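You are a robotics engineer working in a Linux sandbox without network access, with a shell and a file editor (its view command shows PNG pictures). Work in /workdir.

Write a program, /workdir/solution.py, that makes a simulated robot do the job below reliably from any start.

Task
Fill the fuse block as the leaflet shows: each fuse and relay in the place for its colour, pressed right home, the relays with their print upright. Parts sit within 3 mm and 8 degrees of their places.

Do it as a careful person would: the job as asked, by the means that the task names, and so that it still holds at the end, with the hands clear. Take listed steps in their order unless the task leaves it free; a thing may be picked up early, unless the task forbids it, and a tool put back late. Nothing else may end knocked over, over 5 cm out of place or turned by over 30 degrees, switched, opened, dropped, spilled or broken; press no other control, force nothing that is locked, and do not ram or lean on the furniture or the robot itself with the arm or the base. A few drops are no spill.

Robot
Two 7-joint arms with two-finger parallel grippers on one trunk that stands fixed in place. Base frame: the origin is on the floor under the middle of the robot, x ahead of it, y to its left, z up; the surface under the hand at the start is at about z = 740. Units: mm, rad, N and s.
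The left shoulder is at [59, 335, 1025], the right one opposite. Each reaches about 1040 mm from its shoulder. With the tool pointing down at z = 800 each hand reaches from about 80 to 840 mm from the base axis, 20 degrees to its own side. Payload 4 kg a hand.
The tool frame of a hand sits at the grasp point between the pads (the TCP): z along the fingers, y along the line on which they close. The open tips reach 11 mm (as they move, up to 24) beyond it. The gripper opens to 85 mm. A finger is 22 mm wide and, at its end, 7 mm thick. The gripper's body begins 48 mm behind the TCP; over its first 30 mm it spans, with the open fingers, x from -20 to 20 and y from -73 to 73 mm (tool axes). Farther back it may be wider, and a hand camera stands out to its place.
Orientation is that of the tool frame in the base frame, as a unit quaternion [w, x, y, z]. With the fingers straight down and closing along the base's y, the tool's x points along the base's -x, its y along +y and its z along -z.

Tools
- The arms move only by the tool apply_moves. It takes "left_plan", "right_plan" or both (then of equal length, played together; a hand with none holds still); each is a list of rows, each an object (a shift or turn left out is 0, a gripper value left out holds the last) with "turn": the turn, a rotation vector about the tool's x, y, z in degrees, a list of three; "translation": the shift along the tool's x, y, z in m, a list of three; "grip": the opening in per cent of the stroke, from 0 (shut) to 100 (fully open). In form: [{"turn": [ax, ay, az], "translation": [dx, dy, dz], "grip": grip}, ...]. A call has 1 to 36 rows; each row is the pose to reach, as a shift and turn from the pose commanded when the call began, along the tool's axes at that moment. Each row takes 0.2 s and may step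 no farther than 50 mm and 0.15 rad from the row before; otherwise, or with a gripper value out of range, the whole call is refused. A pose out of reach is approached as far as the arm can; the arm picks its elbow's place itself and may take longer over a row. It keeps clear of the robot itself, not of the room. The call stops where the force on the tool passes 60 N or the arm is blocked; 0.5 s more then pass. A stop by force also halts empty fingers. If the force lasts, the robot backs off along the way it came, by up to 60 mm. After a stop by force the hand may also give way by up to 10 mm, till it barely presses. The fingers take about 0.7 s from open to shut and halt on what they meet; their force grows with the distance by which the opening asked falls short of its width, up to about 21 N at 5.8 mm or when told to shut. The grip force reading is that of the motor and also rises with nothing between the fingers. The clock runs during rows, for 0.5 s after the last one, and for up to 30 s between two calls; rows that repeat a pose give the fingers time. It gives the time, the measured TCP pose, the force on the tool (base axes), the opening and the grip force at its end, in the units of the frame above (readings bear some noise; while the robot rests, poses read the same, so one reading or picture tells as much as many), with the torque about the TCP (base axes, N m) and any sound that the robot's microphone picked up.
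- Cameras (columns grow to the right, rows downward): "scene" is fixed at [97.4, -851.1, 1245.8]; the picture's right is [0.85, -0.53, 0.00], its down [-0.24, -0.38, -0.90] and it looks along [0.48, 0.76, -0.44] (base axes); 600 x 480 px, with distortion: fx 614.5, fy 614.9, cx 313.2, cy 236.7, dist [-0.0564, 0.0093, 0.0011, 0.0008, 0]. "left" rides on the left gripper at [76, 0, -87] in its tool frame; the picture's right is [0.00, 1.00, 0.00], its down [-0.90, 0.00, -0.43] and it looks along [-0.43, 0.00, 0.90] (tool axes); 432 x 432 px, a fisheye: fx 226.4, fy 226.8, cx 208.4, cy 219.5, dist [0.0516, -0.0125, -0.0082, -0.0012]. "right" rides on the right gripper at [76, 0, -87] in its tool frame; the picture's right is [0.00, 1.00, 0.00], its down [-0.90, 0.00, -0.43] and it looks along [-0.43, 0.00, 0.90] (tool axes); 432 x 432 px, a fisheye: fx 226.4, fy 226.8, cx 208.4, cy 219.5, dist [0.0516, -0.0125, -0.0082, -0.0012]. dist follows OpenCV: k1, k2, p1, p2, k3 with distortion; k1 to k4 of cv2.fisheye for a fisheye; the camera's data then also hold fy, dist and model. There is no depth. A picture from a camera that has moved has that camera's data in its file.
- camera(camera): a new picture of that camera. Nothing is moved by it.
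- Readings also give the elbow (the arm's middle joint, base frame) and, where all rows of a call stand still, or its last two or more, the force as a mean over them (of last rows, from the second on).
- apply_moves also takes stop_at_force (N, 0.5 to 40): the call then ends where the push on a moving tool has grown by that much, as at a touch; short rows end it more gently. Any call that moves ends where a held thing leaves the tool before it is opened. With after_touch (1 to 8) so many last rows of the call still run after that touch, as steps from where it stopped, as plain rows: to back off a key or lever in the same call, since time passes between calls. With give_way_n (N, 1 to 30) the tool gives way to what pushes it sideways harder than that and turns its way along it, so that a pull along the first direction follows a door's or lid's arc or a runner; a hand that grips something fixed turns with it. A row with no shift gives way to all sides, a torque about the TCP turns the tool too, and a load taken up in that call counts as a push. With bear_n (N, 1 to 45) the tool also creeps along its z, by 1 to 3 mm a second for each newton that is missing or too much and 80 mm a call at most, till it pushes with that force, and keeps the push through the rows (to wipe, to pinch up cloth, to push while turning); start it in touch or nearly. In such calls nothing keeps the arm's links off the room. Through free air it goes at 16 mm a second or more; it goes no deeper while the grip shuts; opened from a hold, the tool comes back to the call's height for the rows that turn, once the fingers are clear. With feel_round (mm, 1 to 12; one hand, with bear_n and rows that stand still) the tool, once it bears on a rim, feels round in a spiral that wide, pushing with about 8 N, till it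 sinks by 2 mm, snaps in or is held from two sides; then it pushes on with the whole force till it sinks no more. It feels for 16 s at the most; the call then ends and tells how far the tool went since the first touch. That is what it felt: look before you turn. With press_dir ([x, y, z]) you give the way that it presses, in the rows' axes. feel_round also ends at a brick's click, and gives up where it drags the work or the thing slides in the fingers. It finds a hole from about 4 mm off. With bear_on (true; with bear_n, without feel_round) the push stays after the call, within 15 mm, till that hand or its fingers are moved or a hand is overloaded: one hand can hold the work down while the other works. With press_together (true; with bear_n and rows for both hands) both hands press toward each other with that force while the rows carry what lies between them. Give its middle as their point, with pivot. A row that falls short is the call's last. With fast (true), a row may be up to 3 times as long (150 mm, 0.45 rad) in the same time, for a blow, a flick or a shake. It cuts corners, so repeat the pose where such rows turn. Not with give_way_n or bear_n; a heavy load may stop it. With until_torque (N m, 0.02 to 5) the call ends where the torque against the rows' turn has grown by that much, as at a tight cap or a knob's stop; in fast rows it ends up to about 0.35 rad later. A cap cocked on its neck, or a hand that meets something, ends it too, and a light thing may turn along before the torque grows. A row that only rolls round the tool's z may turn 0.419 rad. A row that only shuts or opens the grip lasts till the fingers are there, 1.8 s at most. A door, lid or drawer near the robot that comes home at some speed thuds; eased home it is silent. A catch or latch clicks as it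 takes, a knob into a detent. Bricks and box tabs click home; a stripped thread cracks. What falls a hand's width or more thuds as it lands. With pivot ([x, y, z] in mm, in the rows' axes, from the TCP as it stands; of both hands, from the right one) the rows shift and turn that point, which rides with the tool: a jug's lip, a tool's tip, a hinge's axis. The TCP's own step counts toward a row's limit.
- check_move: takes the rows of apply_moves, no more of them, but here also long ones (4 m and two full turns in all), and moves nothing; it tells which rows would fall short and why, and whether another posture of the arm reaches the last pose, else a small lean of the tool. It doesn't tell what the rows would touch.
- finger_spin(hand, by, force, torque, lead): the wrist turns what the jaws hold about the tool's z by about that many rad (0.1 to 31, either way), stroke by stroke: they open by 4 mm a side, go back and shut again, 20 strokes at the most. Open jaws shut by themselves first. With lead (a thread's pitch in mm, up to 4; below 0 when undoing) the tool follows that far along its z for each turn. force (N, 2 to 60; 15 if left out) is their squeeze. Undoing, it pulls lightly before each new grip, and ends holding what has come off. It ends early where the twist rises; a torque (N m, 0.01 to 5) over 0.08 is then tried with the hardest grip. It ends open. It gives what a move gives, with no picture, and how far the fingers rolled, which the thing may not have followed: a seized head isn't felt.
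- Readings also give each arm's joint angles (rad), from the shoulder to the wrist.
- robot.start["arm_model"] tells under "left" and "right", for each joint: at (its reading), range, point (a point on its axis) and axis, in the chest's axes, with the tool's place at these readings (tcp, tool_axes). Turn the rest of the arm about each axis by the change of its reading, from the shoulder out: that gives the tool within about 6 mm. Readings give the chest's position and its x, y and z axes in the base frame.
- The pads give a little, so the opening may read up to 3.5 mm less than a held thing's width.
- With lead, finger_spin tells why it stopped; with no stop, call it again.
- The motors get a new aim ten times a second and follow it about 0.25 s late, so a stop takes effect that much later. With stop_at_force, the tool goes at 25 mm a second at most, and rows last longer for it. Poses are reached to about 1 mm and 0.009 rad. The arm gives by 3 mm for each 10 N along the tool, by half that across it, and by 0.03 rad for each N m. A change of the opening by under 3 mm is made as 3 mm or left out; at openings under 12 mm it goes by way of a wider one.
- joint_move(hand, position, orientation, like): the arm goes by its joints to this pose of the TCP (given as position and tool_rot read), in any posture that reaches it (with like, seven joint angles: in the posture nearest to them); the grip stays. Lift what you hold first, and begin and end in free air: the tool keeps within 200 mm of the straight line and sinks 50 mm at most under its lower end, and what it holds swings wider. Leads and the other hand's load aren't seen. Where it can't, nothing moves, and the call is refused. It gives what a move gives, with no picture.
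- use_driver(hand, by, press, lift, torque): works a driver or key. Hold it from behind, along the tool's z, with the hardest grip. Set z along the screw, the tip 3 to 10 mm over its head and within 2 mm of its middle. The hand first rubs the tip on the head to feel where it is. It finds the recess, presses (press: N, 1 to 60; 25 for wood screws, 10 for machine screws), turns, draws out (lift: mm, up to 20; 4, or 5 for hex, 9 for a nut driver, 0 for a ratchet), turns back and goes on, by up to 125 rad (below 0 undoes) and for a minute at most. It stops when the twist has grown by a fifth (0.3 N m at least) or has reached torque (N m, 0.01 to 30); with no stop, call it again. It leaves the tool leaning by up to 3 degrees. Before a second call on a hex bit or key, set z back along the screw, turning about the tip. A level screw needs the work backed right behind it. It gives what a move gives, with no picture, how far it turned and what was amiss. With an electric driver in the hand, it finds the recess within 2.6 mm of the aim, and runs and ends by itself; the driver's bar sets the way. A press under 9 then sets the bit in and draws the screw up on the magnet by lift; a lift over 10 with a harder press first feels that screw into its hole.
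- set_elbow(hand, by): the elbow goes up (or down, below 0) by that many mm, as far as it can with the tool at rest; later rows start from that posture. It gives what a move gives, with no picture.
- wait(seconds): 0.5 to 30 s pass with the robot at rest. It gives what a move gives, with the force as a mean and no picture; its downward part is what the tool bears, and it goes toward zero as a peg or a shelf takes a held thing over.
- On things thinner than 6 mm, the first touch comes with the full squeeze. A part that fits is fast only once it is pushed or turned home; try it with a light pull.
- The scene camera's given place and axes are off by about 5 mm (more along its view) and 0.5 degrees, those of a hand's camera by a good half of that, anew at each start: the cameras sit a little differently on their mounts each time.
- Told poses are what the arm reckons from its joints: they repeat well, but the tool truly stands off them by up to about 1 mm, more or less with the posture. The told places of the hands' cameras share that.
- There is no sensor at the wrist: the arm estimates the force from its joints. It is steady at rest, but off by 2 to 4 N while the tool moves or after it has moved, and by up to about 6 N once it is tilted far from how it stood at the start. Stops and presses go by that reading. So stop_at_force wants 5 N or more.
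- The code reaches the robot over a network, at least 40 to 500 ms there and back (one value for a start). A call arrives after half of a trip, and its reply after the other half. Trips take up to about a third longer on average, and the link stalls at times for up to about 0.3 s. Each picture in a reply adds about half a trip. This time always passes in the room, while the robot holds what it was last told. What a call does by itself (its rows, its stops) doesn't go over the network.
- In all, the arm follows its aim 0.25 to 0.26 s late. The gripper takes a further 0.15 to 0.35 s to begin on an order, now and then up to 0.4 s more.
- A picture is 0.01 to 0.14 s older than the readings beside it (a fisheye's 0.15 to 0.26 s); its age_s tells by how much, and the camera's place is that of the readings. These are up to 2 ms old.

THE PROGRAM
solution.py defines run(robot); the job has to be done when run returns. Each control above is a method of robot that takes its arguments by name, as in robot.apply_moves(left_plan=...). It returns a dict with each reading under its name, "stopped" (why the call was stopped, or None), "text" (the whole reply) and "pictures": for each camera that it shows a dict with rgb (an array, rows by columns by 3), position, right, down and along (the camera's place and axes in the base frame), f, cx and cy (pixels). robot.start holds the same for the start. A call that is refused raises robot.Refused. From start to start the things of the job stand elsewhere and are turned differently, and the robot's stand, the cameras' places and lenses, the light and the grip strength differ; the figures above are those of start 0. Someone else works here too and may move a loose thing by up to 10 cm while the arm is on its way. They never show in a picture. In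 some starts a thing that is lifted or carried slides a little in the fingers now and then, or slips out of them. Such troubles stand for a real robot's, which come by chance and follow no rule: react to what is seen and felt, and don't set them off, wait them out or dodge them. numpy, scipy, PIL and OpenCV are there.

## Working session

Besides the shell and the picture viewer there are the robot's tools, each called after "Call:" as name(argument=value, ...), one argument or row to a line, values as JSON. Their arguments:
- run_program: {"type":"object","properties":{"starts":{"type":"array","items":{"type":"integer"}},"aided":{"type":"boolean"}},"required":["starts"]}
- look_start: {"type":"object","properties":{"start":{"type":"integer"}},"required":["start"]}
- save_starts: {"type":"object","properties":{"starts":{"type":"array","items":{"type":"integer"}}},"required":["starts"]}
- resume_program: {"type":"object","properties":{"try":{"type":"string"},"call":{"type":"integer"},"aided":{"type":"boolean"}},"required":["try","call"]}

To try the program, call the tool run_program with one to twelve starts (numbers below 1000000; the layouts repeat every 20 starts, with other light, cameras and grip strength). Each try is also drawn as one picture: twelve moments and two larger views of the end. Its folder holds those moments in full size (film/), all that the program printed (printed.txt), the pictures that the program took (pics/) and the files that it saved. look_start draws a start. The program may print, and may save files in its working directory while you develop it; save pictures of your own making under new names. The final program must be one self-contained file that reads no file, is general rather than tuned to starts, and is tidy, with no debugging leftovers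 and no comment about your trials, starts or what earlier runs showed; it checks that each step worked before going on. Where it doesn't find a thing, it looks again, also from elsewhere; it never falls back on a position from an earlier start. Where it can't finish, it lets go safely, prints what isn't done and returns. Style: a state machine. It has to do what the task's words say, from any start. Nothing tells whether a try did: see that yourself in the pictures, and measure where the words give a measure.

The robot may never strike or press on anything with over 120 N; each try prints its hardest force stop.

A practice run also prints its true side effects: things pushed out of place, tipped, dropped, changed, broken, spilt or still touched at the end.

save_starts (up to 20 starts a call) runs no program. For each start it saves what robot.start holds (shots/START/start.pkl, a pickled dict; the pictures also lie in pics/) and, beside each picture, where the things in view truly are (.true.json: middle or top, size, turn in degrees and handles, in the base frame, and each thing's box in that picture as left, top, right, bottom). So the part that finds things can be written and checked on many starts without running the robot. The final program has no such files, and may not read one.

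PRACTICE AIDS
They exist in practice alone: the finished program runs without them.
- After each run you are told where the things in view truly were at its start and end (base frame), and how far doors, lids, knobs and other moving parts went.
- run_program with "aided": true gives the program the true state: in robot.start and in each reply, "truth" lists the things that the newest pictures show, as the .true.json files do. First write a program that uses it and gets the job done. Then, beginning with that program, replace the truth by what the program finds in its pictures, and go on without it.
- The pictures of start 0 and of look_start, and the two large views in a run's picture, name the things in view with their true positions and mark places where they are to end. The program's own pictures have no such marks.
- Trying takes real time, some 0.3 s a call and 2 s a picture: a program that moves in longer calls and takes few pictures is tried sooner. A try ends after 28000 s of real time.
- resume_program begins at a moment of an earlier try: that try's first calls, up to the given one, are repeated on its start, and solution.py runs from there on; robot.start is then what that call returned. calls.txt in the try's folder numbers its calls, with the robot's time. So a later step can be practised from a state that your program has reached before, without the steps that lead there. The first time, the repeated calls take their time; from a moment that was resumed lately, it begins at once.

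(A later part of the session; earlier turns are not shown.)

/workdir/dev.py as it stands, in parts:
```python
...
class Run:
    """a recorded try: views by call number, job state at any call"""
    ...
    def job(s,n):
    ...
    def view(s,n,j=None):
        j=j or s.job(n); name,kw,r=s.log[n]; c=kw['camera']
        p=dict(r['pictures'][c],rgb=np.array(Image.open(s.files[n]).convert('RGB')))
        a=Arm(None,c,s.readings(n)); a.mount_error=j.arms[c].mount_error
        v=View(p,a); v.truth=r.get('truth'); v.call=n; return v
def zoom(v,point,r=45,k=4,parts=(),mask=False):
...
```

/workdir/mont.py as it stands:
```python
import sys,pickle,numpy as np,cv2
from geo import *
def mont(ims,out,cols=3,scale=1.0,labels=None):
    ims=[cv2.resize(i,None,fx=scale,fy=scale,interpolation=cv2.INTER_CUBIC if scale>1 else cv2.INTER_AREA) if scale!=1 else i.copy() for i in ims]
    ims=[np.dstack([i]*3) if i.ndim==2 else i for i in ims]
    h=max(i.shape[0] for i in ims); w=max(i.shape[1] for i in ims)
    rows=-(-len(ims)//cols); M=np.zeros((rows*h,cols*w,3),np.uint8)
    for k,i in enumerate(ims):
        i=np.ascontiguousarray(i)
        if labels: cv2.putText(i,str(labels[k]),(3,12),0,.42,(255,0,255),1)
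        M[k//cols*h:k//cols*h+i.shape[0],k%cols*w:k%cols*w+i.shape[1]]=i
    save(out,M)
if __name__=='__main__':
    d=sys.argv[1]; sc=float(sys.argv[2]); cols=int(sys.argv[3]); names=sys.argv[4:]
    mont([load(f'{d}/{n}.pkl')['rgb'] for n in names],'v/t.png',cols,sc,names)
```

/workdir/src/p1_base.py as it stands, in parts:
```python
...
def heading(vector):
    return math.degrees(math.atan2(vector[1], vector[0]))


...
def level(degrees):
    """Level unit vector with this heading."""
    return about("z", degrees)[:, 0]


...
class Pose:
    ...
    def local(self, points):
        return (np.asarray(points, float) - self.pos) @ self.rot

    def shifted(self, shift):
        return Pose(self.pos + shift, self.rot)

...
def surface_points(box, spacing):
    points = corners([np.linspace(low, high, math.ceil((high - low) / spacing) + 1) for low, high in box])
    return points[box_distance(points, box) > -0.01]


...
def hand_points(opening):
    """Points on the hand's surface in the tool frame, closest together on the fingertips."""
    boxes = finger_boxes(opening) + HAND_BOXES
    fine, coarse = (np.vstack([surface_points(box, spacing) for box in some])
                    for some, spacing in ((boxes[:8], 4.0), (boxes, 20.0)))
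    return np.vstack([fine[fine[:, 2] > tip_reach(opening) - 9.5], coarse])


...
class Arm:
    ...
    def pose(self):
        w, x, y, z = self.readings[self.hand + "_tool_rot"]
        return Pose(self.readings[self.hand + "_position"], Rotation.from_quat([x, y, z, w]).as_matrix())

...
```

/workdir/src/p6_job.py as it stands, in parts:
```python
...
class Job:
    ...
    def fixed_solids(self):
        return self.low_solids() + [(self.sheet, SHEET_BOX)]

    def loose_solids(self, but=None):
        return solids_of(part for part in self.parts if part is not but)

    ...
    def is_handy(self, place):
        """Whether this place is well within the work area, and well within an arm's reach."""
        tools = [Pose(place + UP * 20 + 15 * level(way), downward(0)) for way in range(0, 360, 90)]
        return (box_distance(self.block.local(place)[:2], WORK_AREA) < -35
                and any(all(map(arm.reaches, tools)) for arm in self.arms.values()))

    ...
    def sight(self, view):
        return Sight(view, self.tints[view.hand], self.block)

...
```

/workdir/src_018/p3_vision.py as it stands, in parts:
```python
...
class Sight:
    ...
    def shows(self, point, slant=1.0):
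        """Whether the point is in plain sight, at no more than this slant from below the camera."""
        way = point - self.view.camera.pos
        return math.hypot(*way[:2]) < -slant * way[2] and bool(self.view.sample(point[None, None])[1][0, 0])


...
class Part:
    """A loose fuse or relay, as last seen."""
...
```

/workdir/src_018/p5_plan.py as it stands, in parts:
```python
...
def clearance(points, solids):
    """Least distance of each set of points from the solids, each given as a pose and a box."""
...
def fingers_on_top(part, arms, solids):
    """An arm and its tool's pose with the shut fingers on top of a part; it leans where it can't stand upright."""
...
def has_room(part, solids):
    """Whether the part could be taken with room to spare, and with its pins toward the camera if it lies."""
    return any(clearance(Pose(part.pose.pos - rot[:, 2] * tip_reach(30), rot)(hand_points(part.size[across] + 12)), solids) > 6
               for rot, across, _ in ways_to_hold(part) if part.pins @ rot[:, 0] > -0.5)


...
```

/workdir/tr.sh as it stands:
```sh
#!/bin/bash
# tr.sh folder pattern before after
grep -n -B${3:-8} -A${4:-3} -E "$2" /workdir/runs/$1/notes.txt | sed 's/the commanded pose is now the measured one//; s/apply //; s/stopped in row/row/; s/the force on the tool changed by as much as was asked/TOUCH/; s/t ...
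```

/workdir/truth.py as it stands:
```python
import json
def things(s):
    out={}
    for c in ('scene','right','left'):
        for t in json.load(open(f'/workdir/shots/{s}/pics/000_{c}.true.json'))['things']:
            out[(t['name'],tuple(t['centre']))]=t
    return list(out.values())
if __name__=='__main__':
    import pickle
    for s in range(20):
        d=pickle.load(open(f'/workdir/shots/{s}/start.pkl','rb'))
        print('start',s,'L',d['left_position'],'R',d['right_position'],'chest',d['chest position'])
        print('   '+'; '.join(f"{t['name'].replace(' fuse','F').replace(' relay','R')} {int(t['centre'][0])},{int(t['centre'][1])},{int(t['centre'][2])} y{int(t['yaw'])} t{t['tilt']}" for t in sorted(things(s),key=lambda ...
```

```bash
cd /workdir && cat mock.py | cut -c1-220
```

```text
import dev
from dev import *
from t12 import job_of
class Fake:
    class Refused(Exception): pass
    def __init__(s,j): s.j=j; s.t=0; s.joint=0; s.worst=collections.defaultdict(lambda:-1e9); s.state=''; s.H=[]
    def mark(s,k,v):
        if v>s.worst[k]: s.worst[k]=v; s.worst[k+'@']=s.state
    def watch(s,a,q):
        j=s.j; tool,_=a.chain.forward(q); o=j.arms[OTHER[a.hand]]
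        P=tool(hand_points(round(a.opening)))
        s.mark('sheet',-float(clearance(P,[(j.sheet,SHEET_BOX)])))
        if os.environ.get('W') and clearance(P,[(j.sheet,SHEET_BOX)])<6:
            D=box_distance(j.sheet.local(P),SHEET_BOX); print(s.state,j.grasp.use,j.block.local(tool.pos),round(heading(tool.rot[:,0])),round(a.opening),'pt',tool.local(P[D.argmin()]),j.sheet.local(P[D.argmin()]),D.min()
        if s.state not in('pick','drag','insert','press','lay_down','approach'):
            Q=P if not a.load else np.vstack([P,tool(a.load)])
            s.mark('fixed',-float(clearance(Q,j.fixed_solids()+j.loose_solids())))
        if s.state not in('hand_over','inspect'): s.mark('other',-float(min(box_distance(o.pose.local(P),b).min() for b in HAND_BOXES+finger_boxes(o.opening))))
        if a.hand=='left': s.mark('wristy',float(j.block.local(tool.pos-309*tool.rot[:,2])[1]))
        if a.load: s.H.append(tool(np.mean(a.load,0))[2]-740)
        s.mark('q3',abs(q[2])); s.mark('q4',q[3]); s.mark('q6',abs(q[5])); s.mark('q7',abs(q[6]))
    def reply(s,a,q,pose,op):
        x,y,z,w=Rotation.from_matrix(pose.rot).as_quat(); h=a.hand
        return {h+'_position':pose.pos,h+'_tool_rot':[w,x,y,z],h+'_joint angles':q,h+'_opening':op,'stopped':None,'heard':'snap'}
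    def apply_moves(s,left_plan=None,right_plan=None,**kw):
        a=s.j.arms['left' if left_plan else 'right']; q=a.angles; op=a.opening
        for row in left_plan or right_plan:
            goal=a.aim*Pose(np.array(row['translation'])*1000,from_rotvec(np.radians(row['turn'])))
            for _ in range(4):
                t,J=a.chain.forward(q); W=np.array([1,1,1,300,300,300.]); e=np.r_[goal.pos-t.pos,to_rotvec(goal.rot@t.rot.T)]*W; J=J*W[:,None]
                q=q+J.T@np.linalg.solve(J@J.T+25*np.eye(6),e)
            s.mark('miss',np.linalg.norm(a.chain.forward(q)[0].pos-goal.pos)); s.watch(a,q); s.t+=.2
            if 'grip' in row:
                op=row['grip']*.85
                if op==0 and s.state in('pick','hand_over'): op=s.j.part.size[1] if s.state=='hand_over' or abs(s.j.part.pose.rot[:,1]@goal.rot[:,1])>.7 else s.j.part.size[0]
        s.t+=.7; r=s.reply(a,q,goal,op)
        if s.state=='drag' and 'stop_at_force' in kw: r['stopped']='measured'
        if 'feel_round' in kw: r=s.reply(a,q,goal.shifted(-UP*16.5),op); r['stopped']='measured'
        return r
    def joint_move(s,hand,position,orientation,like):
        a=s.j.arms[hand]; w,x,y,z=orientation
        for q in np.linspace(a.angles,like,15): s.watch(a,q)
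        s.t+=1.5+np.abs(a.angles-like).max()/.35; s.joint+=1
        return s.reply(a,np.array(like),Pose(position,Rotation.from_quat([x,y,z,w]).as_matrix()),a.opening)
dev.confirm_part=lambda p,*a:p; dev.fit_held=lambda p,t,h,s:h; dev.is_seated=lambda *a:True
rng=np.random.default_rng(0); dev.find_roll=lambda *a:90*int(rng.integers(4))
Arm.look=lambda s:None; Job.sight=lambda s,v:None; Job.sights_of_held=lambda s,*v:None
def prepared(n):
    j=job_of(n); f=Fake(j); j.blocks={h:j.block for h in HANDS}
    for a in j.arms.values(): a.robot=f; a.front,a.middle,a.table=j.block.pos[0]+45,j.block.pos[1],740
    return j,f
if __name__=='__main__':
  for n in map(int,sys.argv[1:]):
    j,f=prepared(n); st=j.choose; t0=time.time(); c=collections.Counter()
    try:
        while st:
            f.state=st.__name__; c[f.state]+=1
            if f.state=='check_all': break
            if f.state in('search','survey'): print('  ',f.state,j.part); break
            if os.environ.get('V'): print(f.state,j.part,j.part and j.block.local(j.part.pose.pos),j.part and j.part.pins,j.grasp and j.grasp[:3],j.socket)
            if sum(c.values())>200: print('LOOP',n); break
            st=st()
        j.finish()
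    except Trouble as e: print('TROUBLE',f.state,e)
    print(n,'H',np.percentile(f.H,[25,50,75,90,100]).round(),'sim',round(f.t),'joint',f.joint,'cpu',round(time.time()-t0),' '.join(f"{k}={v:.1f}@{f.worst[k+'@'][:4]}" for k,v in list(f.worst.items()) if k[-1]!='@'),flush
```

Call:
run_program(
  starts=[20,26,28,30,31,32,33,36],
  aided=true,
)

```text
start 20: the program ran to its end; ended at 484 s after 325 calls; force stops 0; side effects: none; picture: runs/019_start20/film.png
truly, at the start (base frame, mm): orange fuse middle [540.0, 180.0, 765.0], turned 90.0 degrees; yellow fuse middle [440.0, 180.0, 765.0], turned 90.0 degrees; red fuse middle [636.0, 139.0, 744.0], turned -15.0 degrees; green fuse middle [440.0, 252.0, 765.0], turned 90.0 degrees; blue fuse middle [704.0, 238.0, 744.0], turned -7.0 degrees; green fuse middle [550.0, 46.0, 747.0], turned 12.0 degrees; blue fuse middle [494.0, 196.0, 744.0], turned 58.0 degrees; yellow fuse middle [410.0, 21.0, 744.0], turned -35.0 degrees; orange fuse middle [468.0, 44.0, 749.0], turned 117.0 degrees; red fuse middle [685.0, 166.0, 744.0], turned -41.0 degrees; grey relay middle [485.0, -405.0, 754.0], turned 78.0 degrees; white relay middle [368.0, -383.0, 754.0], turned 104.0 degrees; white relay middle [618.0, -420.0, 754.0], turned -148.0 degrees; grey relay middle [532.0, -304.0, 754.0], turned 77.0 degrees; fuse stand middle [440.0, 180.0, 750.0], turned -90.0 degrees; fuse stand middle [540.0, 180.0, 750.0], turned -90.0 degrees
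truly, at the end (base frame, mm): orange fuse middle [540.0, 180.0, 765.0], turned 90.0 degrees; yellow fuse middle [500.0, -64.0, 778.0], turned 90.0 degrees; red fuse middle [636.0, 139.0, 744.0], turned -15.0 degrees; green fuse middle [500.0, -2.0, 778.0], turned 90.0 degrees; blue fuse middle [704.0, 238.0, 744.0], turned -7.0 degrees; green fuse middle [550.0, 46.0, 747.0], turned 12.0 degrees; blue fuse middle [494.0, 196.0, 744.0], turned 58.0 degrees; yellow fuse middle [558.0, -33.0, 778.0], turned 90.0 degrees; orange fuse middle [468.0, 44.0, 749.0], turned 117.0 degrees; red fuse middle [685.0, 166.0, 744.0], turned -41.0 degrees; grey relay middle [485.0, -405.0, 754.0], turned 78.0 degrees; white relay middle [368.0, -383.0, 754.0], turned 104.0 degrees; white relay middle [618.0, -420.0, 754.0], turned -148.0 degrees; grey relay middle [532.0, -304.0, 754.0], turned 77.0 degrees; relay stand middle [440.0, -405.0, 750.0], turned -90.0 degrees; fuse stand middle [540.0, 180.0, 750.0], turned -90.0 degrees
to fill: 2 yellow, 8 yellow, 0 green, 10 green, 3 orange, 7 orange, 4 red, 9 red, 1 blue, 11 blue, 6 grey, 12 grey, 5 white, 13 white
no green fuse is known that can be taken
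no green fuse is known that can be taken
no green fuse is known that can be taken
no green fuse is known that can be taken
not done: the green fuse of socket 10, the orange fuse of socket 3, the orange fuse of socket 7, the red fuse of socket 4, the red fuse of socket 9, the blue fuse of socket 1, the blue fuse of socket 11, the grey relay of socket 6, the grey relay of socket 12, the white relay of socket 5, the white relay of socket 13
calls 325 sim 483.8 real 811 cpu 88

start 26: the program ran to its end; ended at 1466 s after 620 calls; force stops 0; side effects: none; picture: runs/019_start26/film.png
truly, at the start (base frame, mm): orange fuse middle [490.0, 280.0, 765.0], turned 90.0 degrees; yellow fuse middle [390.0, 280.0, 765.0], turned 90.0 degrees; red fuse middle [477.0, 153.0, 748.0], turned 90.0 degrees; green fuse middle [347.0, 356.0, 744.0], turned -93.0 degrees; blue fuse middle [659.0, 310.0, 744.0], turned -136.0 degrees; green fuse middle [548.0, 226.0, 744.0], turned -135.0 degrees; blue fuse middle [436.0, 296.0, 744.0], turned -86.0 degrees; yellow fuse middle [311.0, 227.0, 744.0], turned 104.0 degrees; orange fuse middle [340.0, 91.0, 744.0], turned 166.0 degrees; red fuse middle [592.0, 300.0, 744.0], turned -84.0 degrees; grey relay middle [300.0, -204.0, 768.0], turned 57.0 degrees; white relay middle [440.0, -183.0, 754.0], turned 13.0 degrees; white relay middle [584.0, -328.0, 754.0], turned -111.0 degrees; grey relay middle [575.0, -273.0, 754.0], turned 21.0 degrees; fuse leaflet middle [680.0, -20.0, 873.0], turned -89.0 degrees; fuse stand middle [490.0, 280.0, 750.0], turned -90.0 degrees
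truly, at the end (base frame, mm): orange fuse middle [450.0, 5.0, 778.0], turned 90.0 degrees; yellow fuse middle [450.0, 36.0, 778.0], turned 90.0 degrees; red fuse middle [508.0, 36.0, 778.0], turned 90.0 degrees; green fuse middle [508.0, 5.0, 779.0], turned 90.0 degrees; blue fuse middle [450.0, 67.0, 778.0], turned 90.0 degrees; green fuse middle [450.0, 98.0, 779.0], turned 90.0 degrees; blue fuse middle [508.0, -26.0, 778.0], turned 90.0 degrees; yellow fuse middle [508.0, 67.0, 778.0], turned 90.0 degrees; orange fuse middle [508.0, 98.0, 778.0], turned 90.0 degrees; red fuse middle [450.0, -26.0, 778.0], turned 90.0 degrees; grey relay middle [450.0, -130.0, 782.0], turned 90.0 degrees; white relay middle [508.0, -130.0, 782.0], turned 90.0 degrees; white relay middle [450.0, -76.0, 782.0], turned 90.0 degrees; grey relay middle [508.0, -76.0, 782.0], turned 90.0 degrees; fuse stand middle [390.0, 280.0, 750.0], turned -90.0 degrees; fuse stand middle [490.0, 280.0, 750.0], turned -90.0 degrees
to fill: 2 yellow, 8 yellow, 0 green, 10 green, 3 orange, 7 orange, 4 red, 9 red, 1 blue, 11 blue, 6 grey, 12 grey, 5 white, 13 white
done: every socket is filled
calls 620 sim 1465.4 real 1783 cpu 61

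start 28: the program ran to its end; ended at 1322 s after 735 calls; force stops 0; side effects: none; picture: runs/019_start28/film.png
truly, at the start (base frame, mm): orange fuse middle [681.0, 242.0, 744.0], turned -116.0 degrees; yellow fuse middle [400.0, 244.0, 744.0], turned 1.0 degrees; red fuse middle [545.0, 165.0, 744.0], turned -9.0 degrees; green fuse middle [400.0, 330.0, 744.0], turned -72.0 degrees; blue fuse middle [596.0, 323.0, 744.0], turned 165.0 degrees; green fuse middle [590.0, 144.0, 765.0], turned 90.0 degrees; blue fuse middle [471.0, 346.0, 744.0], turned 126.0 degrees; yellow fuse middle [462.0, -3.0, 744.0], turned 31.0 degrees; orange fuse middle [447.0, 150.0, 744.0], turned -95.0 degrees; red fuse middle [533.0, 321.0, 744.0], turned 160.0 degrees; grey relay middle [422.0, -411.0, 754.0], turned 100.0 degrees; white relay middle [520.0, -295.0, 754.0], turned -11.0 degrees; white relay middle [660.0, -467.0, 768.0], turned 121.0 degrees; grey relay middle [654.0, -374.0, 754.0], turned -57.0 degrees; fuse stand middle [490.0, 180.0, 750.0], turned -90.0 degrees; fuse stand middle [590.0, 180.0, 750.0], turned -90.0 degrees
truly, at the end (base frame, mm): orange fuse middle [550.0, -95.0, 779.0], turned 90.0 degrees; yellow fuse middle [550.0, -64.0, 778.0], turned 90.0 degrees; red fuse middle [550.0, -126.0, 778.0], turned 90.0 degrees; green fuse middle [608.0, -95.0, 778.0], turned -90.0 degrees; blue fuse middle [550.0, -33.0, 778.0], turned 90.0 degrees; green fuse middle [550.0, -2.0, 778.0], turned 90.0 degrees; blue fuse middle [608.0, -126.0, 778.0], turned 90.0 degrees; yellow fuse middle [608.0, -33.0, 778.0], turned -90.0 degrees; orange fuse middle [608.0, -2.0, 778.0], turned 90.0 degrees; red fuse middle [608.0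, -64.0, 778.0], turned -90.0 degrees; grey relay middle [550.0, -230.0, 782.0], turned 90.0 degrees; white relay middle [608.0, -230.0, 782.0], turned 90.0 degrees; white relay middle [550.0, -176.0, 782.0], turned 90.0 degrees; grey relay middle [608.0, -176.0, 781.0], turned 90.0 degrees; fuse stand middle [490.0, 180.0, 750.0], turned -90.0 degrees; relay stand middle [490.0, -405.0, 750.0], turned -90.0 degrees
to fill: 2 yellow, 8 yellow, 0 green, 10 green, 3 orange, 7 orange, 4 red, 9 red, 1 blue, 11 blue, 6 grey, 12 grey, 5 white, 13 white
pick: the part has slipped out of the fingers
hand_over: the part has slipped out of the fingers
hand_over: the part has slipped out of the fingers
lay_down: the part has slipped out of the fingers
done: every socket is filled
calls 735 sim 1322.0 real 1779 cpu 83

start 30: the program ran to its end; ended at 1078 s after 610 calls; force stops 0; side effects: none; picture: runs/019_start30/film.png
truly, at the start (base frame, mm): orange fuse middle [534.0, 165.0, 744.0], turned 75.0 degrees; yellow fuse middle [439.0, 257.0, 765.0], turned 101.0 degrees; red fuse middle [662.0, 120.0, 744.0], turned 43.0 degrees; green fuse middle [518.0, 324.0, 744.0], turned 83.0 degrees; blue fuse middle [747.0, 243.0, 744.0], turned -178.0 degrees; green fuse middle [692.0, 176.0, 744.0], turned 153.0 degrees; blue fuse middle [432.0, 293.0, 765.0], turned 101.0 degrees; yellow fuse middle [437.0, 13.0, 744.0], turned -40.0 degrees; orange fuse middle [438.0, 104.0, 744.0], turned 91.0 degrees; red fuse middle [590.0, 266.0, 765.0], turned 90.0 degrees; grey relay middle [428.0, -445.0, 754.0], turned -39.0 degrees; white relay middle [449.0, -245.0, 768.0], turned 81.0 degrees; white relay middle [644.0, -397.0, 754.0], turned -169.0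 degrees; grey relay middle [580.0, -319.0, 754.0], turned -167.0 degrees; fuse stand middle [590.0, 230.0, 750.0], turned -90.0 degrees; fuse stand middle [439.0, 257.0, 750.0], turned -79.0 degrees
truly, at the end (base frame, mm): orange fuse middle [608.0, 48.0, 778.0], turned 90.0 degrees; yellow fuse middle [550.0, -14.0, 778.0], turned 90.0 degrees; red fuse middle [608.0, -14.0, 778.0], turned 90.0 degrees; green fuse middle [550.0, 48.0, 778.0], turned 90.0 degrees; blue fuse middle [608.0, -76.0, 778.0], turned 90.0 degrees; green fuse middle [608.0, -45.0, 778.0], turned 90.0 degrees; blue fuse middle [550.0, 17.0, 778.0], turned 90.0 degrees; yellow fuse middle [608.0, 17.0, 778.0], turned 90.0 degrees; orange fuse middle [550.0, -45.0, 778.0], turned 90.0 degrees; red fuse middle [550.0, -76.0, 778.0], turned 90.0 degrees; grey relay middle [550.0, -180.0, 782.0], turned 90.0 degrees; white relay middle [608.0, -180.0, 782.0], turned 90.0 degrees; white relay middle [550.0, -126.0, 782.0], turned 90.0 degrees; grey relay middle [608.0, -126.0, 782.0], turned 90.0 degrees; fuse stand middle [439.0, 257.0, 750.0], turned -79.0 degrees; fuse stand middle [590.0, 230.0, 750.0], turned -90.0 degrees
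to fill: 2 yellow, 8 yellow, 0 green, 10 green, 3 orange, 7 orange, 4 red, 9 red, 1 blue, 11 blue, 6 grey, 12 grey, 5 white, 13 white
pick: the fingers shut to 0.0 mm on the green fuse
done: every socket is filled
calls 610 sim 1077.7 real 1444 cpu 70

start 31: the program ran to its end; ended at 1233 s after 655 calls; force stops 0; side effects: none; picture: runs/019_start31/film.png
truly, at the start (base frame, mm): orange fuse middle [540.0, 280.0, 765.0], turned 90.0 degrees; yellow fuse middle [365.0, 314.0, 744.0], turned 51.0 degrees; red fuse middle [498.0, 254.0, 744.0], turned -72.0 degrees; green fuse middle [551.0, 468.0, 744.0], turned 56.0 degrees; blue fuse middle [709.0, 241.0, 744.0], turned 148.0 degrees; green fuse middle [540.0, 244.0, 765.0], turned 90.0 degrees; blue fuse middle [431.0, 419.0, 744.0], turned 65.0 degrees; yellow fuse middle [361.0, 101.0, 744.0], turned -28.0 degrees; orange fuse middle [380.0, 168.0, 744.0], turned -43.0 degrees; red fuse middle [618.0, 427.0, 744.0], turned 100.0 degrees; grey relay middle [341.0, -301.0, 754.0], turned 83.0 degrees; white relay middle [475.0, -191.0, 754.0], turned 88.0 degrees; white relay middle [575.0, -378.0, 754.0], turned -152.0 degrees; grey relay middle [590.0, -212.0, 754.0], turned -105.0 degrees; fuse stand middle [540.0, 280.0, 750.0], turned -90.0 degrees; fuse stand middle [440.0, 280.0, 750.0], turned -90.0 degrees
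truly, at the end (base frame, mm): orange fuse middle [500.0, 5.0, 778.0], turned 90.0 degrees; yellow fuse middle [500.0, 36.0, 778.0], turned 90.0 degrees; red fuse middle [558.0, 36.0, 778.0], turned 90.0 degrees; green fuse middle [558.0, 5.0, 778.0], turned 90.0 degrees; blue fuse middle [558.0, -26.0, 778.0], turned 90.0 degrees; green fuse middle [500.0, 98.0, 778.0], turned 90.0 degrees; blue fuse middle [500.0, 67.0, 778.0], turned 90.0 degrees; yellow fuse middle [558.0, 67.0, 778.0], turned 90.0 degrees; orange fuse middle [558.0, 98.0, 778.0], turned 90.0 degrees; red fuse middle [500.0, -26.0, 778.0], turned 90.0 degrees; grey relay middle [558.0, -76.0, 782.0], turned 90.0 degrees; white relay middle [500.0, -76.0, 782.0], turned 90.0 degrees; white relay middle [558.0, -130.0, 781.0], turned 90.0 degrees; grey relay middle [500.0, -130.0, 782.0], turned 90.0 degrees; fuse stand middle [440.0, 280.0, 750.0], turned -90.0 degrees; relay stand middle [377.0, -259.0, 750.0], turned -71.0 degrees
to fill: 2 yellow, 8 yellow, 0 green, 10 green, 3 orange, 7 orange, 4 red, 9 red, 1 blue, 11 blue, 6 grey, 12 grey, 5 white, 13 white
insert: the part has slipped out of the fingers
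done: every socket is filled
calls 655 sim 1232.8 real 1666 cpu 73

start 32: the program ran to its end; ended at 1214 s after 656 calls; force stops 0; side effects: none; picture: runs/019_start32/film.png
truly, at the start (base frame, mm): orange fuse middle [728.0, 208.0, 744.0], turned -70.0 degrees; yellow fuse middle [399.0, 139.0, 744.0], turned 56.0 degrees; red fuse middle [656.0, 22.0, 744.0], turned 101.0 degrees; green fuse middle [438.0, 222.0, 744.0], turned -28.0 degrees; blue fuse middle [723.0, 305.0, 744.0], turned 123.0 degrees; green fuse middle [708.0, 105.0, 744.0], turned 4.0 degrees; blue fuse middle [540.0, 230.0, 744.0], turned -29.0 degrees; yellow fuse middle [445.0, -18.0, 744.0], turned -140.0 degrees; orange fuse middle [489.0, 102.0, 765.0], turned -98.0 degrees; red fuse middle [651.0, 167.0, 744.0], turned 110.0 degrees; grey relay middle [399.0, -440.0, 754.0], turned -77.0 degrees; white relay middle [480.0, -243.0, 754.0], turned -54.0 degrees; white relay middle [554.0, -537.0, 754.0], turned -78.0 degrees; grey relay middle [638.0, -343.0, 768.0], turned 89.0 degrees; relay stand middle [419.0, -298.0, 750.0], turned -111.0 degrees; fuse stand middle [490.0, 180.0, 750.0], turned -90.0 degrees
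truly, at the end (base frame, mm): orange fuse middle [608.0, -2.0, 778.0], turned 90.0 degrees; yellow fuse middle [550.0, -64.0, 778.0], turned 90.0 degrees; red fuse middle [608.0, -64.0, 778.0], turned 90.0 degrees; green fuse middle [550.0, -2.0, 779.0], turned 90.0 degrees; blue fuse middle [608.0, -126.0, 778.0], turned 90.0 degrees; green fuse middle [608.0, -95.0, 778.0], turned 90.0 degrees; blue fuse middle [550.0, -33.0, 778.0], turned 90.0 degrees; yellow fuse middle [608.0, -33.0, 779.0], turned -90.0 degrees; orange fuse middle [550.0, -95.0, 778.0], turned -90.0 degrees; red fuse middle [550.0, -126.0, 778.0], turned 90.0 degrees; grey relay middle [608.0, -176.0, 782.0], turned 90.0 degrees; white relay middle [608.0, -230.0, 782.0], turned 90.0 degrees; white relay middle [550.0, -176.0, 782.0], turned 90.0 degrees; grey relay middle [550.0, -230.0, 782.0], turned 90.0 degrees; fuse stand middle [490.0, 180.0, 750.0], turned -90.0 degrees; fuse stand middle [590.0, 180.0, 750.0], turned -90.0 degrees
to fill: 2 yellow, 8 yellow, 0 green, 10 green, 3 orange, 7 orange, 4 red, 9 red, 1 blue, 11 blue, 6 grey, 12 grey, 5 white, 13 white
pick: the fingers shut to 0.0 mm on the white relay
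done: every socket is filled
calls 656 sim 1213.9 real 1596 cpu 68

start 33: the program ran to its end; ended at 1324 s after 662 calls; force stops 0; side effects: none; picture: runs/019_start33/film.png
truly, at the start (base frame, mm): orange fuse middle [590.0, 380.0, 765.0], turned 90.0 degrees; yellow fuse middle [419.0, 330.0, 744.0], turned -45.0 degrees; red fuse middle [548.0, 293.0, 744.0], turned -82.0 degrees; green fuse middle [443.0, 460.0, 744.0], turned -40.0 degrees; blue fuse middle [739.0, 424.0, 744.0], turned -58.0 degrees; green fuse middle [649.0, 366.0, 744.0], turned 114.0 degrees; blue fuse middle [392.0, 398.0, 744.0], turned -113.0 degrees; yellow fuse middle [457.0, 239.0, 744.0], turned -161.0 degrees; orange fuse middle [431.0, 379.0, 744.0], turned -149.0 degrees; red fuse middle [526.0, 506.0, 744.0], turned 9.0 degrees; grey relay middle [420.0, -272.0, 754.0], turned -171.0 degrees; white relay middle [443.0, -152.0, 754.0], turned -96.0 degrees; white relay middle [545.0, -194.0, 754.0], turned 90.0 degrees; grey relay middle [534.0, -91.0, 754.0], turned 19.0 degrees; relay stand middle [485.0, -196.0, 750.0], turned -90.0 degrees; fuse stand middle [490.0, 380.0, 750.0], turned -90.0 degrees
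truly, at the end (base frame, mm): orange fuse middle [608.0, 198.0, 778.0], turned 90.0 degrees; yellow fuse middle [550.0, 136.0, 778.0], turned 90.0 degrees; red fuse middle [550.0, 74.0, 778.0], turned 90.0 degrees; green fuse middle [550.0, 198.0, 778.0], turned -90.0 degrees; blue fuse middle [608.0, 74.0, 778.0], turned 90.0 degrees; green fuse middle [608.0, 105.0, 778.0], turned -90.0 degrees; blue fuse middle [550.0, 167.0, 778.0], turned 90.0 degrees; yellow fuse middle [608.0, 167.0, 778.0], turned -90.0 degrees; orange fuse middle [550.0, 105.0, 778.0], turned 90.0 degrees; red fuse middle [608.0, 136.0, 778.0], turned -90.0 degrees; grey relay middle [550.0, -30.0, 782.0], turned 90.0 degrees; white relay middle [550.0, 24.0, 781.0], turned 90.0 degrees; white relay middle [608.0, -30.0, 782.0], turned 90.0 degrees; grey relay middle [608.0, 25.0, 782.0], turned 90.0 degrees; fuse stand middle [490.0, 380.0, 750.0], turned -90.0 degrees; relay stand middle [485.0, -196.0, 750.0], turned -90.0 degrees
to fill: 2 yellow, 8 yellow, 0 green, 10 green, 3 orange, 7 orange, 4 red, 9 red, 1 blue, 11 blue, 6 grey, 12 grey, 5 white, 13 white
done: every socket is filled
calls 662 sim 1324.0 real 1746 cpu 66

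start 36: the program ran to its end; ended at 1229 s after 576 calls; force stops 0; side effects: none; picture: runs/019_start36/film.png
truly, at the start (base frame, mm): orange fuse middle [610.0, 229.0, 765.0], turned 88.0 degrees; yellow fuse middle [372.0, 260.0, 744.0], turned 172.0 degrees; red fuse middle [455.0, 81.0, 744.0], turned 141.0 degrees; green fuse middle [481.0, 391.0, 744.0], turned 13.0 degrees; blue fuse middle [595.0, 372.0, 744.0], turned 179.0 degrees; green fuse middle [609.0, 193.0, 765.0], turned 88.0 degrees; blue fuse middle [426.0, 321.0, 744.0], turned -5.0 degrees; yellow fuse middle [400.0, 111.0, 744.0], turned -8.0 degrees; orange fuse middle [484.0, 154.0, 765.0], turned 67.0 degrees; red fuse middle [546.0, 278.0, 744.0], turned 12.0 degrees; grey relay middle [501.0, -479.0, 754.0], turned 44.0 degrees; white relay middle [435.0, -338.0, 754.0], turned -133.0 degrees; white relay middle [571.0, -385.0, 768.0], turned 82.0 degrees; grey relay middle [648.0, -340.0, 754.0], turned -160.0 degrees; fuse stand middle [483.0, 224.0, 750.0], turned -89.0 degrees; fuse stand middle [610.0, 229.0, 750.0], turned -92.0 degrees
truly, at the end (base frame, mm): orange fuse middle [608.0, 48.0, 778.0], turned 90.0 degrees; yellow fuse middle [608.0, 17.0, 778.0], turned 90.0 degrees; red fuse middle [608.0, -14.0, 778.0], turned 90.0 degrees; green fuse middle [608.0, -45.0, 778.0], turned 90.0 degrees; blue fuse middle [608.0, -76.0, 778.0], turned 90.0 degrees; green fuse middle [550.0, 48.0, 778.0], turned 90.0 degrees; blue fuse middle [550.0, 17.0, 778.0], turned 90.0 degrees; yellow fuse middle [550.0, -14.0, 778.0], turned 90.0 degrees; orange fuse middle [550.0, -45.0, 778.0], turned 90.0 degrees; red fuse middle [550.0, -76.0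, 778.0], turned 90.0 degrees; grey relay middle [550.0, -180.0, 782.0], turned 90.0 degrees; white relay middle [550.0, -126.0, 782.0], turned 90.0 degrees; white relay middle [608.0, -180.0, 782.0], turned 90.0 degrees; grey relay middle [608.0, -126.0, 782.0], turned 90.0 degrees; fuse stand middle [483.0, 224.0, 750.0], turned -89.0 degrees; relay stand middle [490.0, -355.0, 750.0], turned -90.0 degrees
to fill: 2 yellow, 8 yellow, 0 green, 10 green, 3 orange, 7 orange, 4 red, 9 red, 1 blue, 11 blue, 6 grey, 12 grey, 5 white, 13 white
hand_over: the part has slipped out of the fingers
done: every socket is filled
calls 576 sim 1229.0 real 1520 cpu 55
```

```bash
cd /workdir; ./tr.sh 019_start20 "^(choose|approach|drag|pick|survey|search|TROUBLE)" 0 0 | grep -v '^--' | cut -c1-170 | tail -22; export OMP_NUM_THREADS=1 OPENBLAS_NUM_THREADS=1; cat > t47.py <<'E'
from dev import *
r=Run('019_start20')
ns=[s[1] for s in r.states if s[0]=='choose']
for n in ns[-5:]:
    j=r.job(n+1)
    print(n,[(p.colour,j.block.local(p.pose.pos),p.pins,round(p.score,2)) for p in j.parts if p.colour=='green'])
print([(p.colour,j.block.local(p.pose.pos)) for p in j.parts]); print([(j.block.local(p.pos),heading(p.rot[:,0])) for m,p in j.stands], j.block.local(j.sheet.pos))
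E
python3 t47.py
```

```text
43:survey t78.2 n38 
93:choose t133.3 n87 
94:approach t133.3 n87 yellow s2 at [440.8 180.2 772.6] pins [ -0.   0. -10.] sc 1.67 insert left cost 0.2 op 20.0 h 0
100:pick t155.1 n92 yellow s2 at [440.8 180.3 772.6] pins [ -0.   0. -10.] sc 1.67 insert left cost 0.2 op 20.0 h -1
113:choose t171.2 n101 
114:approach t171.2 n101 yellow s8 at [405.3  24.5 745.3] pins [ 8. -6. -1.] sc 2.22 pass left cost 1.3 op 41.0 h -35
121:pick t179.0 n107 yellow s8 at [405.4  24.5 745.3] pins [ 8. -6. -1.] sc 2.79 pass left cost 1.3 op 41.0 h -36
157:choose t234.0 n137 
158:approach t234.0 n137 green s0 at [440.8 252.2 772.6] pins [ -0.   0. -10.] sc 1.26 insert left cost 0.2 op 20.0 h -0
166:pick t245.8 n144 green s0 at [440.6 252.3 772.6] pins [ -0.  -0. -10.] sc 1.35 insert left cost 0.2 op 20.0 h -0
179:choose t262.1 n153 
180:survey t262.1 n153 green s10 at [501.1  -1.9 785.2] pins [  0.   0. -10.] sc 1.35
229:choose t322.0 n201 
230:survey t322.0 n201 green s10 at [501.1  -1.9 785.2] pins [  0.   0. -10.] sc 1.35
293:choose t394.7 n263 
294:survey t394.7 n263 green s10 at [501.1  -1.9 785.2] pins [  0.   0. -10.] sc 1.35
357:choose t483.8 n325 
137 [('green', array([ 20.12, 159.36, -29.7 ]), array([ 0.01,  1.  , -0.05]), np.float64(1.69)), ('green', array([-89.45, 372.04,  -2.4 ]), array([-0.,  0., -1.]), np.float64(1.26))]
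153 [('green', array([ 20.12, 159.36, -29.7 ]), array([ 0.01,  1.  , -0.05]), np.float64(1.69))]
201 [('green', array([ 20.11, 159.22, -29.7 ]), array([ 0.  ,  1.  , -0.05]), np.float64(1.64))]
263 [('green', array([ 20.25, 159.26, -29.7 ]), array([ 0.01,  1.  , -0.05]), np.float64(2.04))]
325 [('green', array([ 20.29, 159.22, -29.7 ]), array([ 0.  ,  1.  , -0.05]), np.float64(2.02))]
[('blue', array([167.56, 358.53, -29.7 ])), ('blue', array([-38.46, 310.22, -29.7 ])), ('red', array([150.35, 290.65, -29.7 ])), ('orange', array([-63.75, 169.3 , -27.49])), ('red', array([100.58, 261.32, -29.7 ])), ('green', array([ 20.29, 159.22, -29.7 ])), ('grey', array([   0.28, -189.77,  -20.  ])), ('orange', array([ 10.53, 300.15,  -2.4 ])), ('grey', array([ -47.01, -290.99,  -20.  ])), ('white', array([-161.51, -269.56,  -20.  ])), ('white', array([  90.06, -304.87,  -20.  ]))]
[(array([-89.43, 300.09, -34.  ]), 90.0), (array([  38.59, -294.32,  -34.  ]), 94.50575632354958), (array([ -90.77, -285.85,  -34.  ]), 89.9072883122189), (array([ 10.54, 300.25, -34.  ]), 90.06602281377748)] [ 94.89 -19.55 -34.  ]
```

```bash
cd /workdir && export OMP_NUM_THREADS=1 OPENBLAS_NUM_THREADS=1; cat > t47.py <<'E'
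from dev import *
r=Run('019_start20')
j=r.job(326)
p=[p for p in j.parts if p.colour=='green'][0]
V=[r.view(n,j) for n in r.files if 263<n<326]
V=sorted([v for v in V if j.sight(v).shows(p.pose.pos,1.1)],key=lambda v:np.linalg.norm(v.camera.pos-p.pose.pos))[:4]
mont([zoom(v,p.pose.pos,80,2,[(p.model,p.pose)]) for v in V],'v/t.png',4,1,[str(v.call) for v in V])
print([t for t in V[0].truth if 'green' in t['name']])
fixed,loose=j.fixed_solids(),j.loose_solids(but=p)
arm,tool=fingers_on_top(p,j.arms,fixed+loose); print(arm.hand,j.block.local(tool.pos),tool.rot, clearance(tool(hand_points(0)),fixed))
shape = p.pose(np.vstack([surface_points(box, 4.0) for box in (p.model.body, p.model.pin_box)]))
for turn in range(0,360,30):
    way=level(turn); shifts=np.arange(0,177,8)[:,None]*way
    brush=np.minimum(clearance(shape+shifts[:,None],fixed),0); hc=clearance(tool(hand_points(0))+shifts[:,None],fixed)
    print(turn,'brush',brush[:10].round(1),'hand',hc[:10].round(0),'handy',[int(j.is_handy(p.pose.pos+s)) for s in shifts[:12]],'room',[int(has_room(Part(p.colour,p.pose.shifted(s)),fixed+loose)) for s in shifts[:12]])
E
python3 t47.py
```

```text
[{'name': 'green fuse', 'centre': [500.0, -2.0, 778.0], 'size': [9.0, 29.0, 34.0], 'yaw': 90.0, 'tilt': 0, 'foot_top_z': [761.0, 796.0]}, {'name': 'green fuse', 'centre': [550.0, 46.0, 747.0], 'size': [9.0, 29.0, 34.0], 'yaw': 12.0, 'tilt': 87, 'foot_top_z': [738.0, 755.0]}]
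left [ 20.29 159.22  -1.49] [[ 1. -0.  0.]
 [-0. -1.  0.]
 [ 0.  0. -1.]] 5.022305415163637
0 brush [-0.9  0.   0.   0.   0.   0.   0.   0.  -2.8 -8.8] hand [  5.   5.   3.  -4. -11. -18. -25. -32. -31. -32.] handy [1, 1, 1, 1, 1, 1, 1, 1, 1, 1, 1, 1] room [0, 0, 0, 0, 0, 0, 0, 0, 0, 0, 0, 0]
30 brush [-0.9  0.   0.   0.   0.   0.   0.   0.   0.  -0.6] hand [  5.   9.   5.  -1.  -7. -13. -19. -25. -30. -26.] handy [1, 1, 1, 1, 1, 1, 1, 1, 1, 1, 1, 1] room [0, 0, 0, 0, 1, 1, 0, 0, 0, 0, 0, 0]
60 brush [-0.9  0.   0.   0.  -2.3 -3.2 -3.6 -2.9  0.   0. ] hand [ 5.  7. 10.  6.  3. -0. -4. -7. -7. -0.] handy [1, 1, 1, 1, 1, 1, 1, 1, 1, 1, 1, 1] room [0, 0, 0, 0, 1, 0, 0, 0, 0, 0, 0, 0]
90 brush [-0.9 -0.9 -0.9  0.  -3.2 -3.6 -7.7 -8.1 -8.5 -8.9] hand [ 5.  5.  5. 10.  3. -5. -7. -9. -9. -9.] handy [1, 1, 1, 1, 1, 1, 1, 1, 1, 1, 1, 1] room [0, 0, 0, 0, 0, 0, 0, 0, 0, 0, 0, 0]
120 brush [-0.9 -0.9 -0.9  0.  -2.3 -3.2 -3.6 -7.7 -8.1 -8.5] hand [ 5.  4.  4.  7.  7.  0. -7. -7. -9. -9.] handy [1, 1, 1, 1, 1, 1, 1, 1, 1, 1, 1, 1] room [0, 0, 0, 0, 1, 0, 0, 0, 0, 0, 0, 0]
150 brush [-0.9 -2.2 -3.1 -1.6 -0.9  0.   0.   0.   0.   0. ] hand [ 5.  2.  1.  2.  5.  7. 10.  9. 12. 12.] handy [1, 1, 1, 1, 1, 1, 1, 1, 1, 1, 1, 1] room [0, 0, 0, 0, 0, 0, 0, 0, 0, 0, 0, 0]
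180 brush [-0.9 -3.2 -3.1 -3.1 -3.1 -3.5 -0.9  0.   0.   0. ] hand [5. 1. 1. 1. 1. 1. 3. 3. 3. 3.] handy [1, 1, 1, 1, 1, 1, 1, 1, 1, 1, 1, 1] room [0, 0, 0, 0, 0, 0, 0, 0, 0, 0, 0, 0]
210 brush [-0.9 -2.2 -3.1 -3.7 -7.4 -8.9 -8.9 -8.9 -8.9 -8.9] hand [  5.   1.  -3.  -7. -11. -15. -16. -16. -16. -16.] handy [1, 1, 1, 1, 1, 1, 1, 1, 1, 1, 1, 1] room [0, 0, 0, 0, 0, 0, 0, 0, 0, 0, 0, 0]
240 brush [-0.9 -0.9 -5.3 -8.9 -8.9 -8.9 -8.9 -8.9 -8.9 -8.9] hand [  5.  -2.  -9. -16. -16. -16. -16. -16. -16. -16.] handy [1, 1, 1, 1, 1, 1, 1, 1, 1, 1, 1, 1] room [0, 0, 0, 0, 0, 0, 0, 0, 0, 0, 0, 0]
270 brush [-0.9 -0.9 -7.4 -8.9 -8.9 -8.9 -8.9 -8.9 -8.9 -8.9] hand [  5.  -3. -11. -16. -16. -16. -16. -16. -16. -16.] handy [1, 1, 1, 1, 1, 1, 1, 1, 1, 1, 1, 1] room [0, 0, 0, 0, 0, 0, 0, 0, 0, 0, 0, 0]
300 brush [-0.9 -0.9 -5.2 -8.9 -8.9 -8.9 -8.9 -8.9 -8.9 -8.9] hand [  5.  -2.  -9. -16. -16. -16. -16. -16. -15. -16.] handy [1, 1, 1, 1, 1, 1, 1, 1, 1, 1, 1, 1] room [0, 0, 0, 0, 0, 0, 0, 0, 0, 0, 0, 0]
330 brush [-0.9  0.  -0.9 -3.6 -7.3 -8.9 -8.7 -1.7 -0.8 -1.9] hand [  5.   1.  -3.  -7. -11. -14. -20. -26. -32. -30.] handy [1, 1, 1, 1, 1, 1, 1, 1, 1, 1, 1, 1] room [0, 0, 0, 0, 0, 0, 0, 0, 0, 0, 0, 0]
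```

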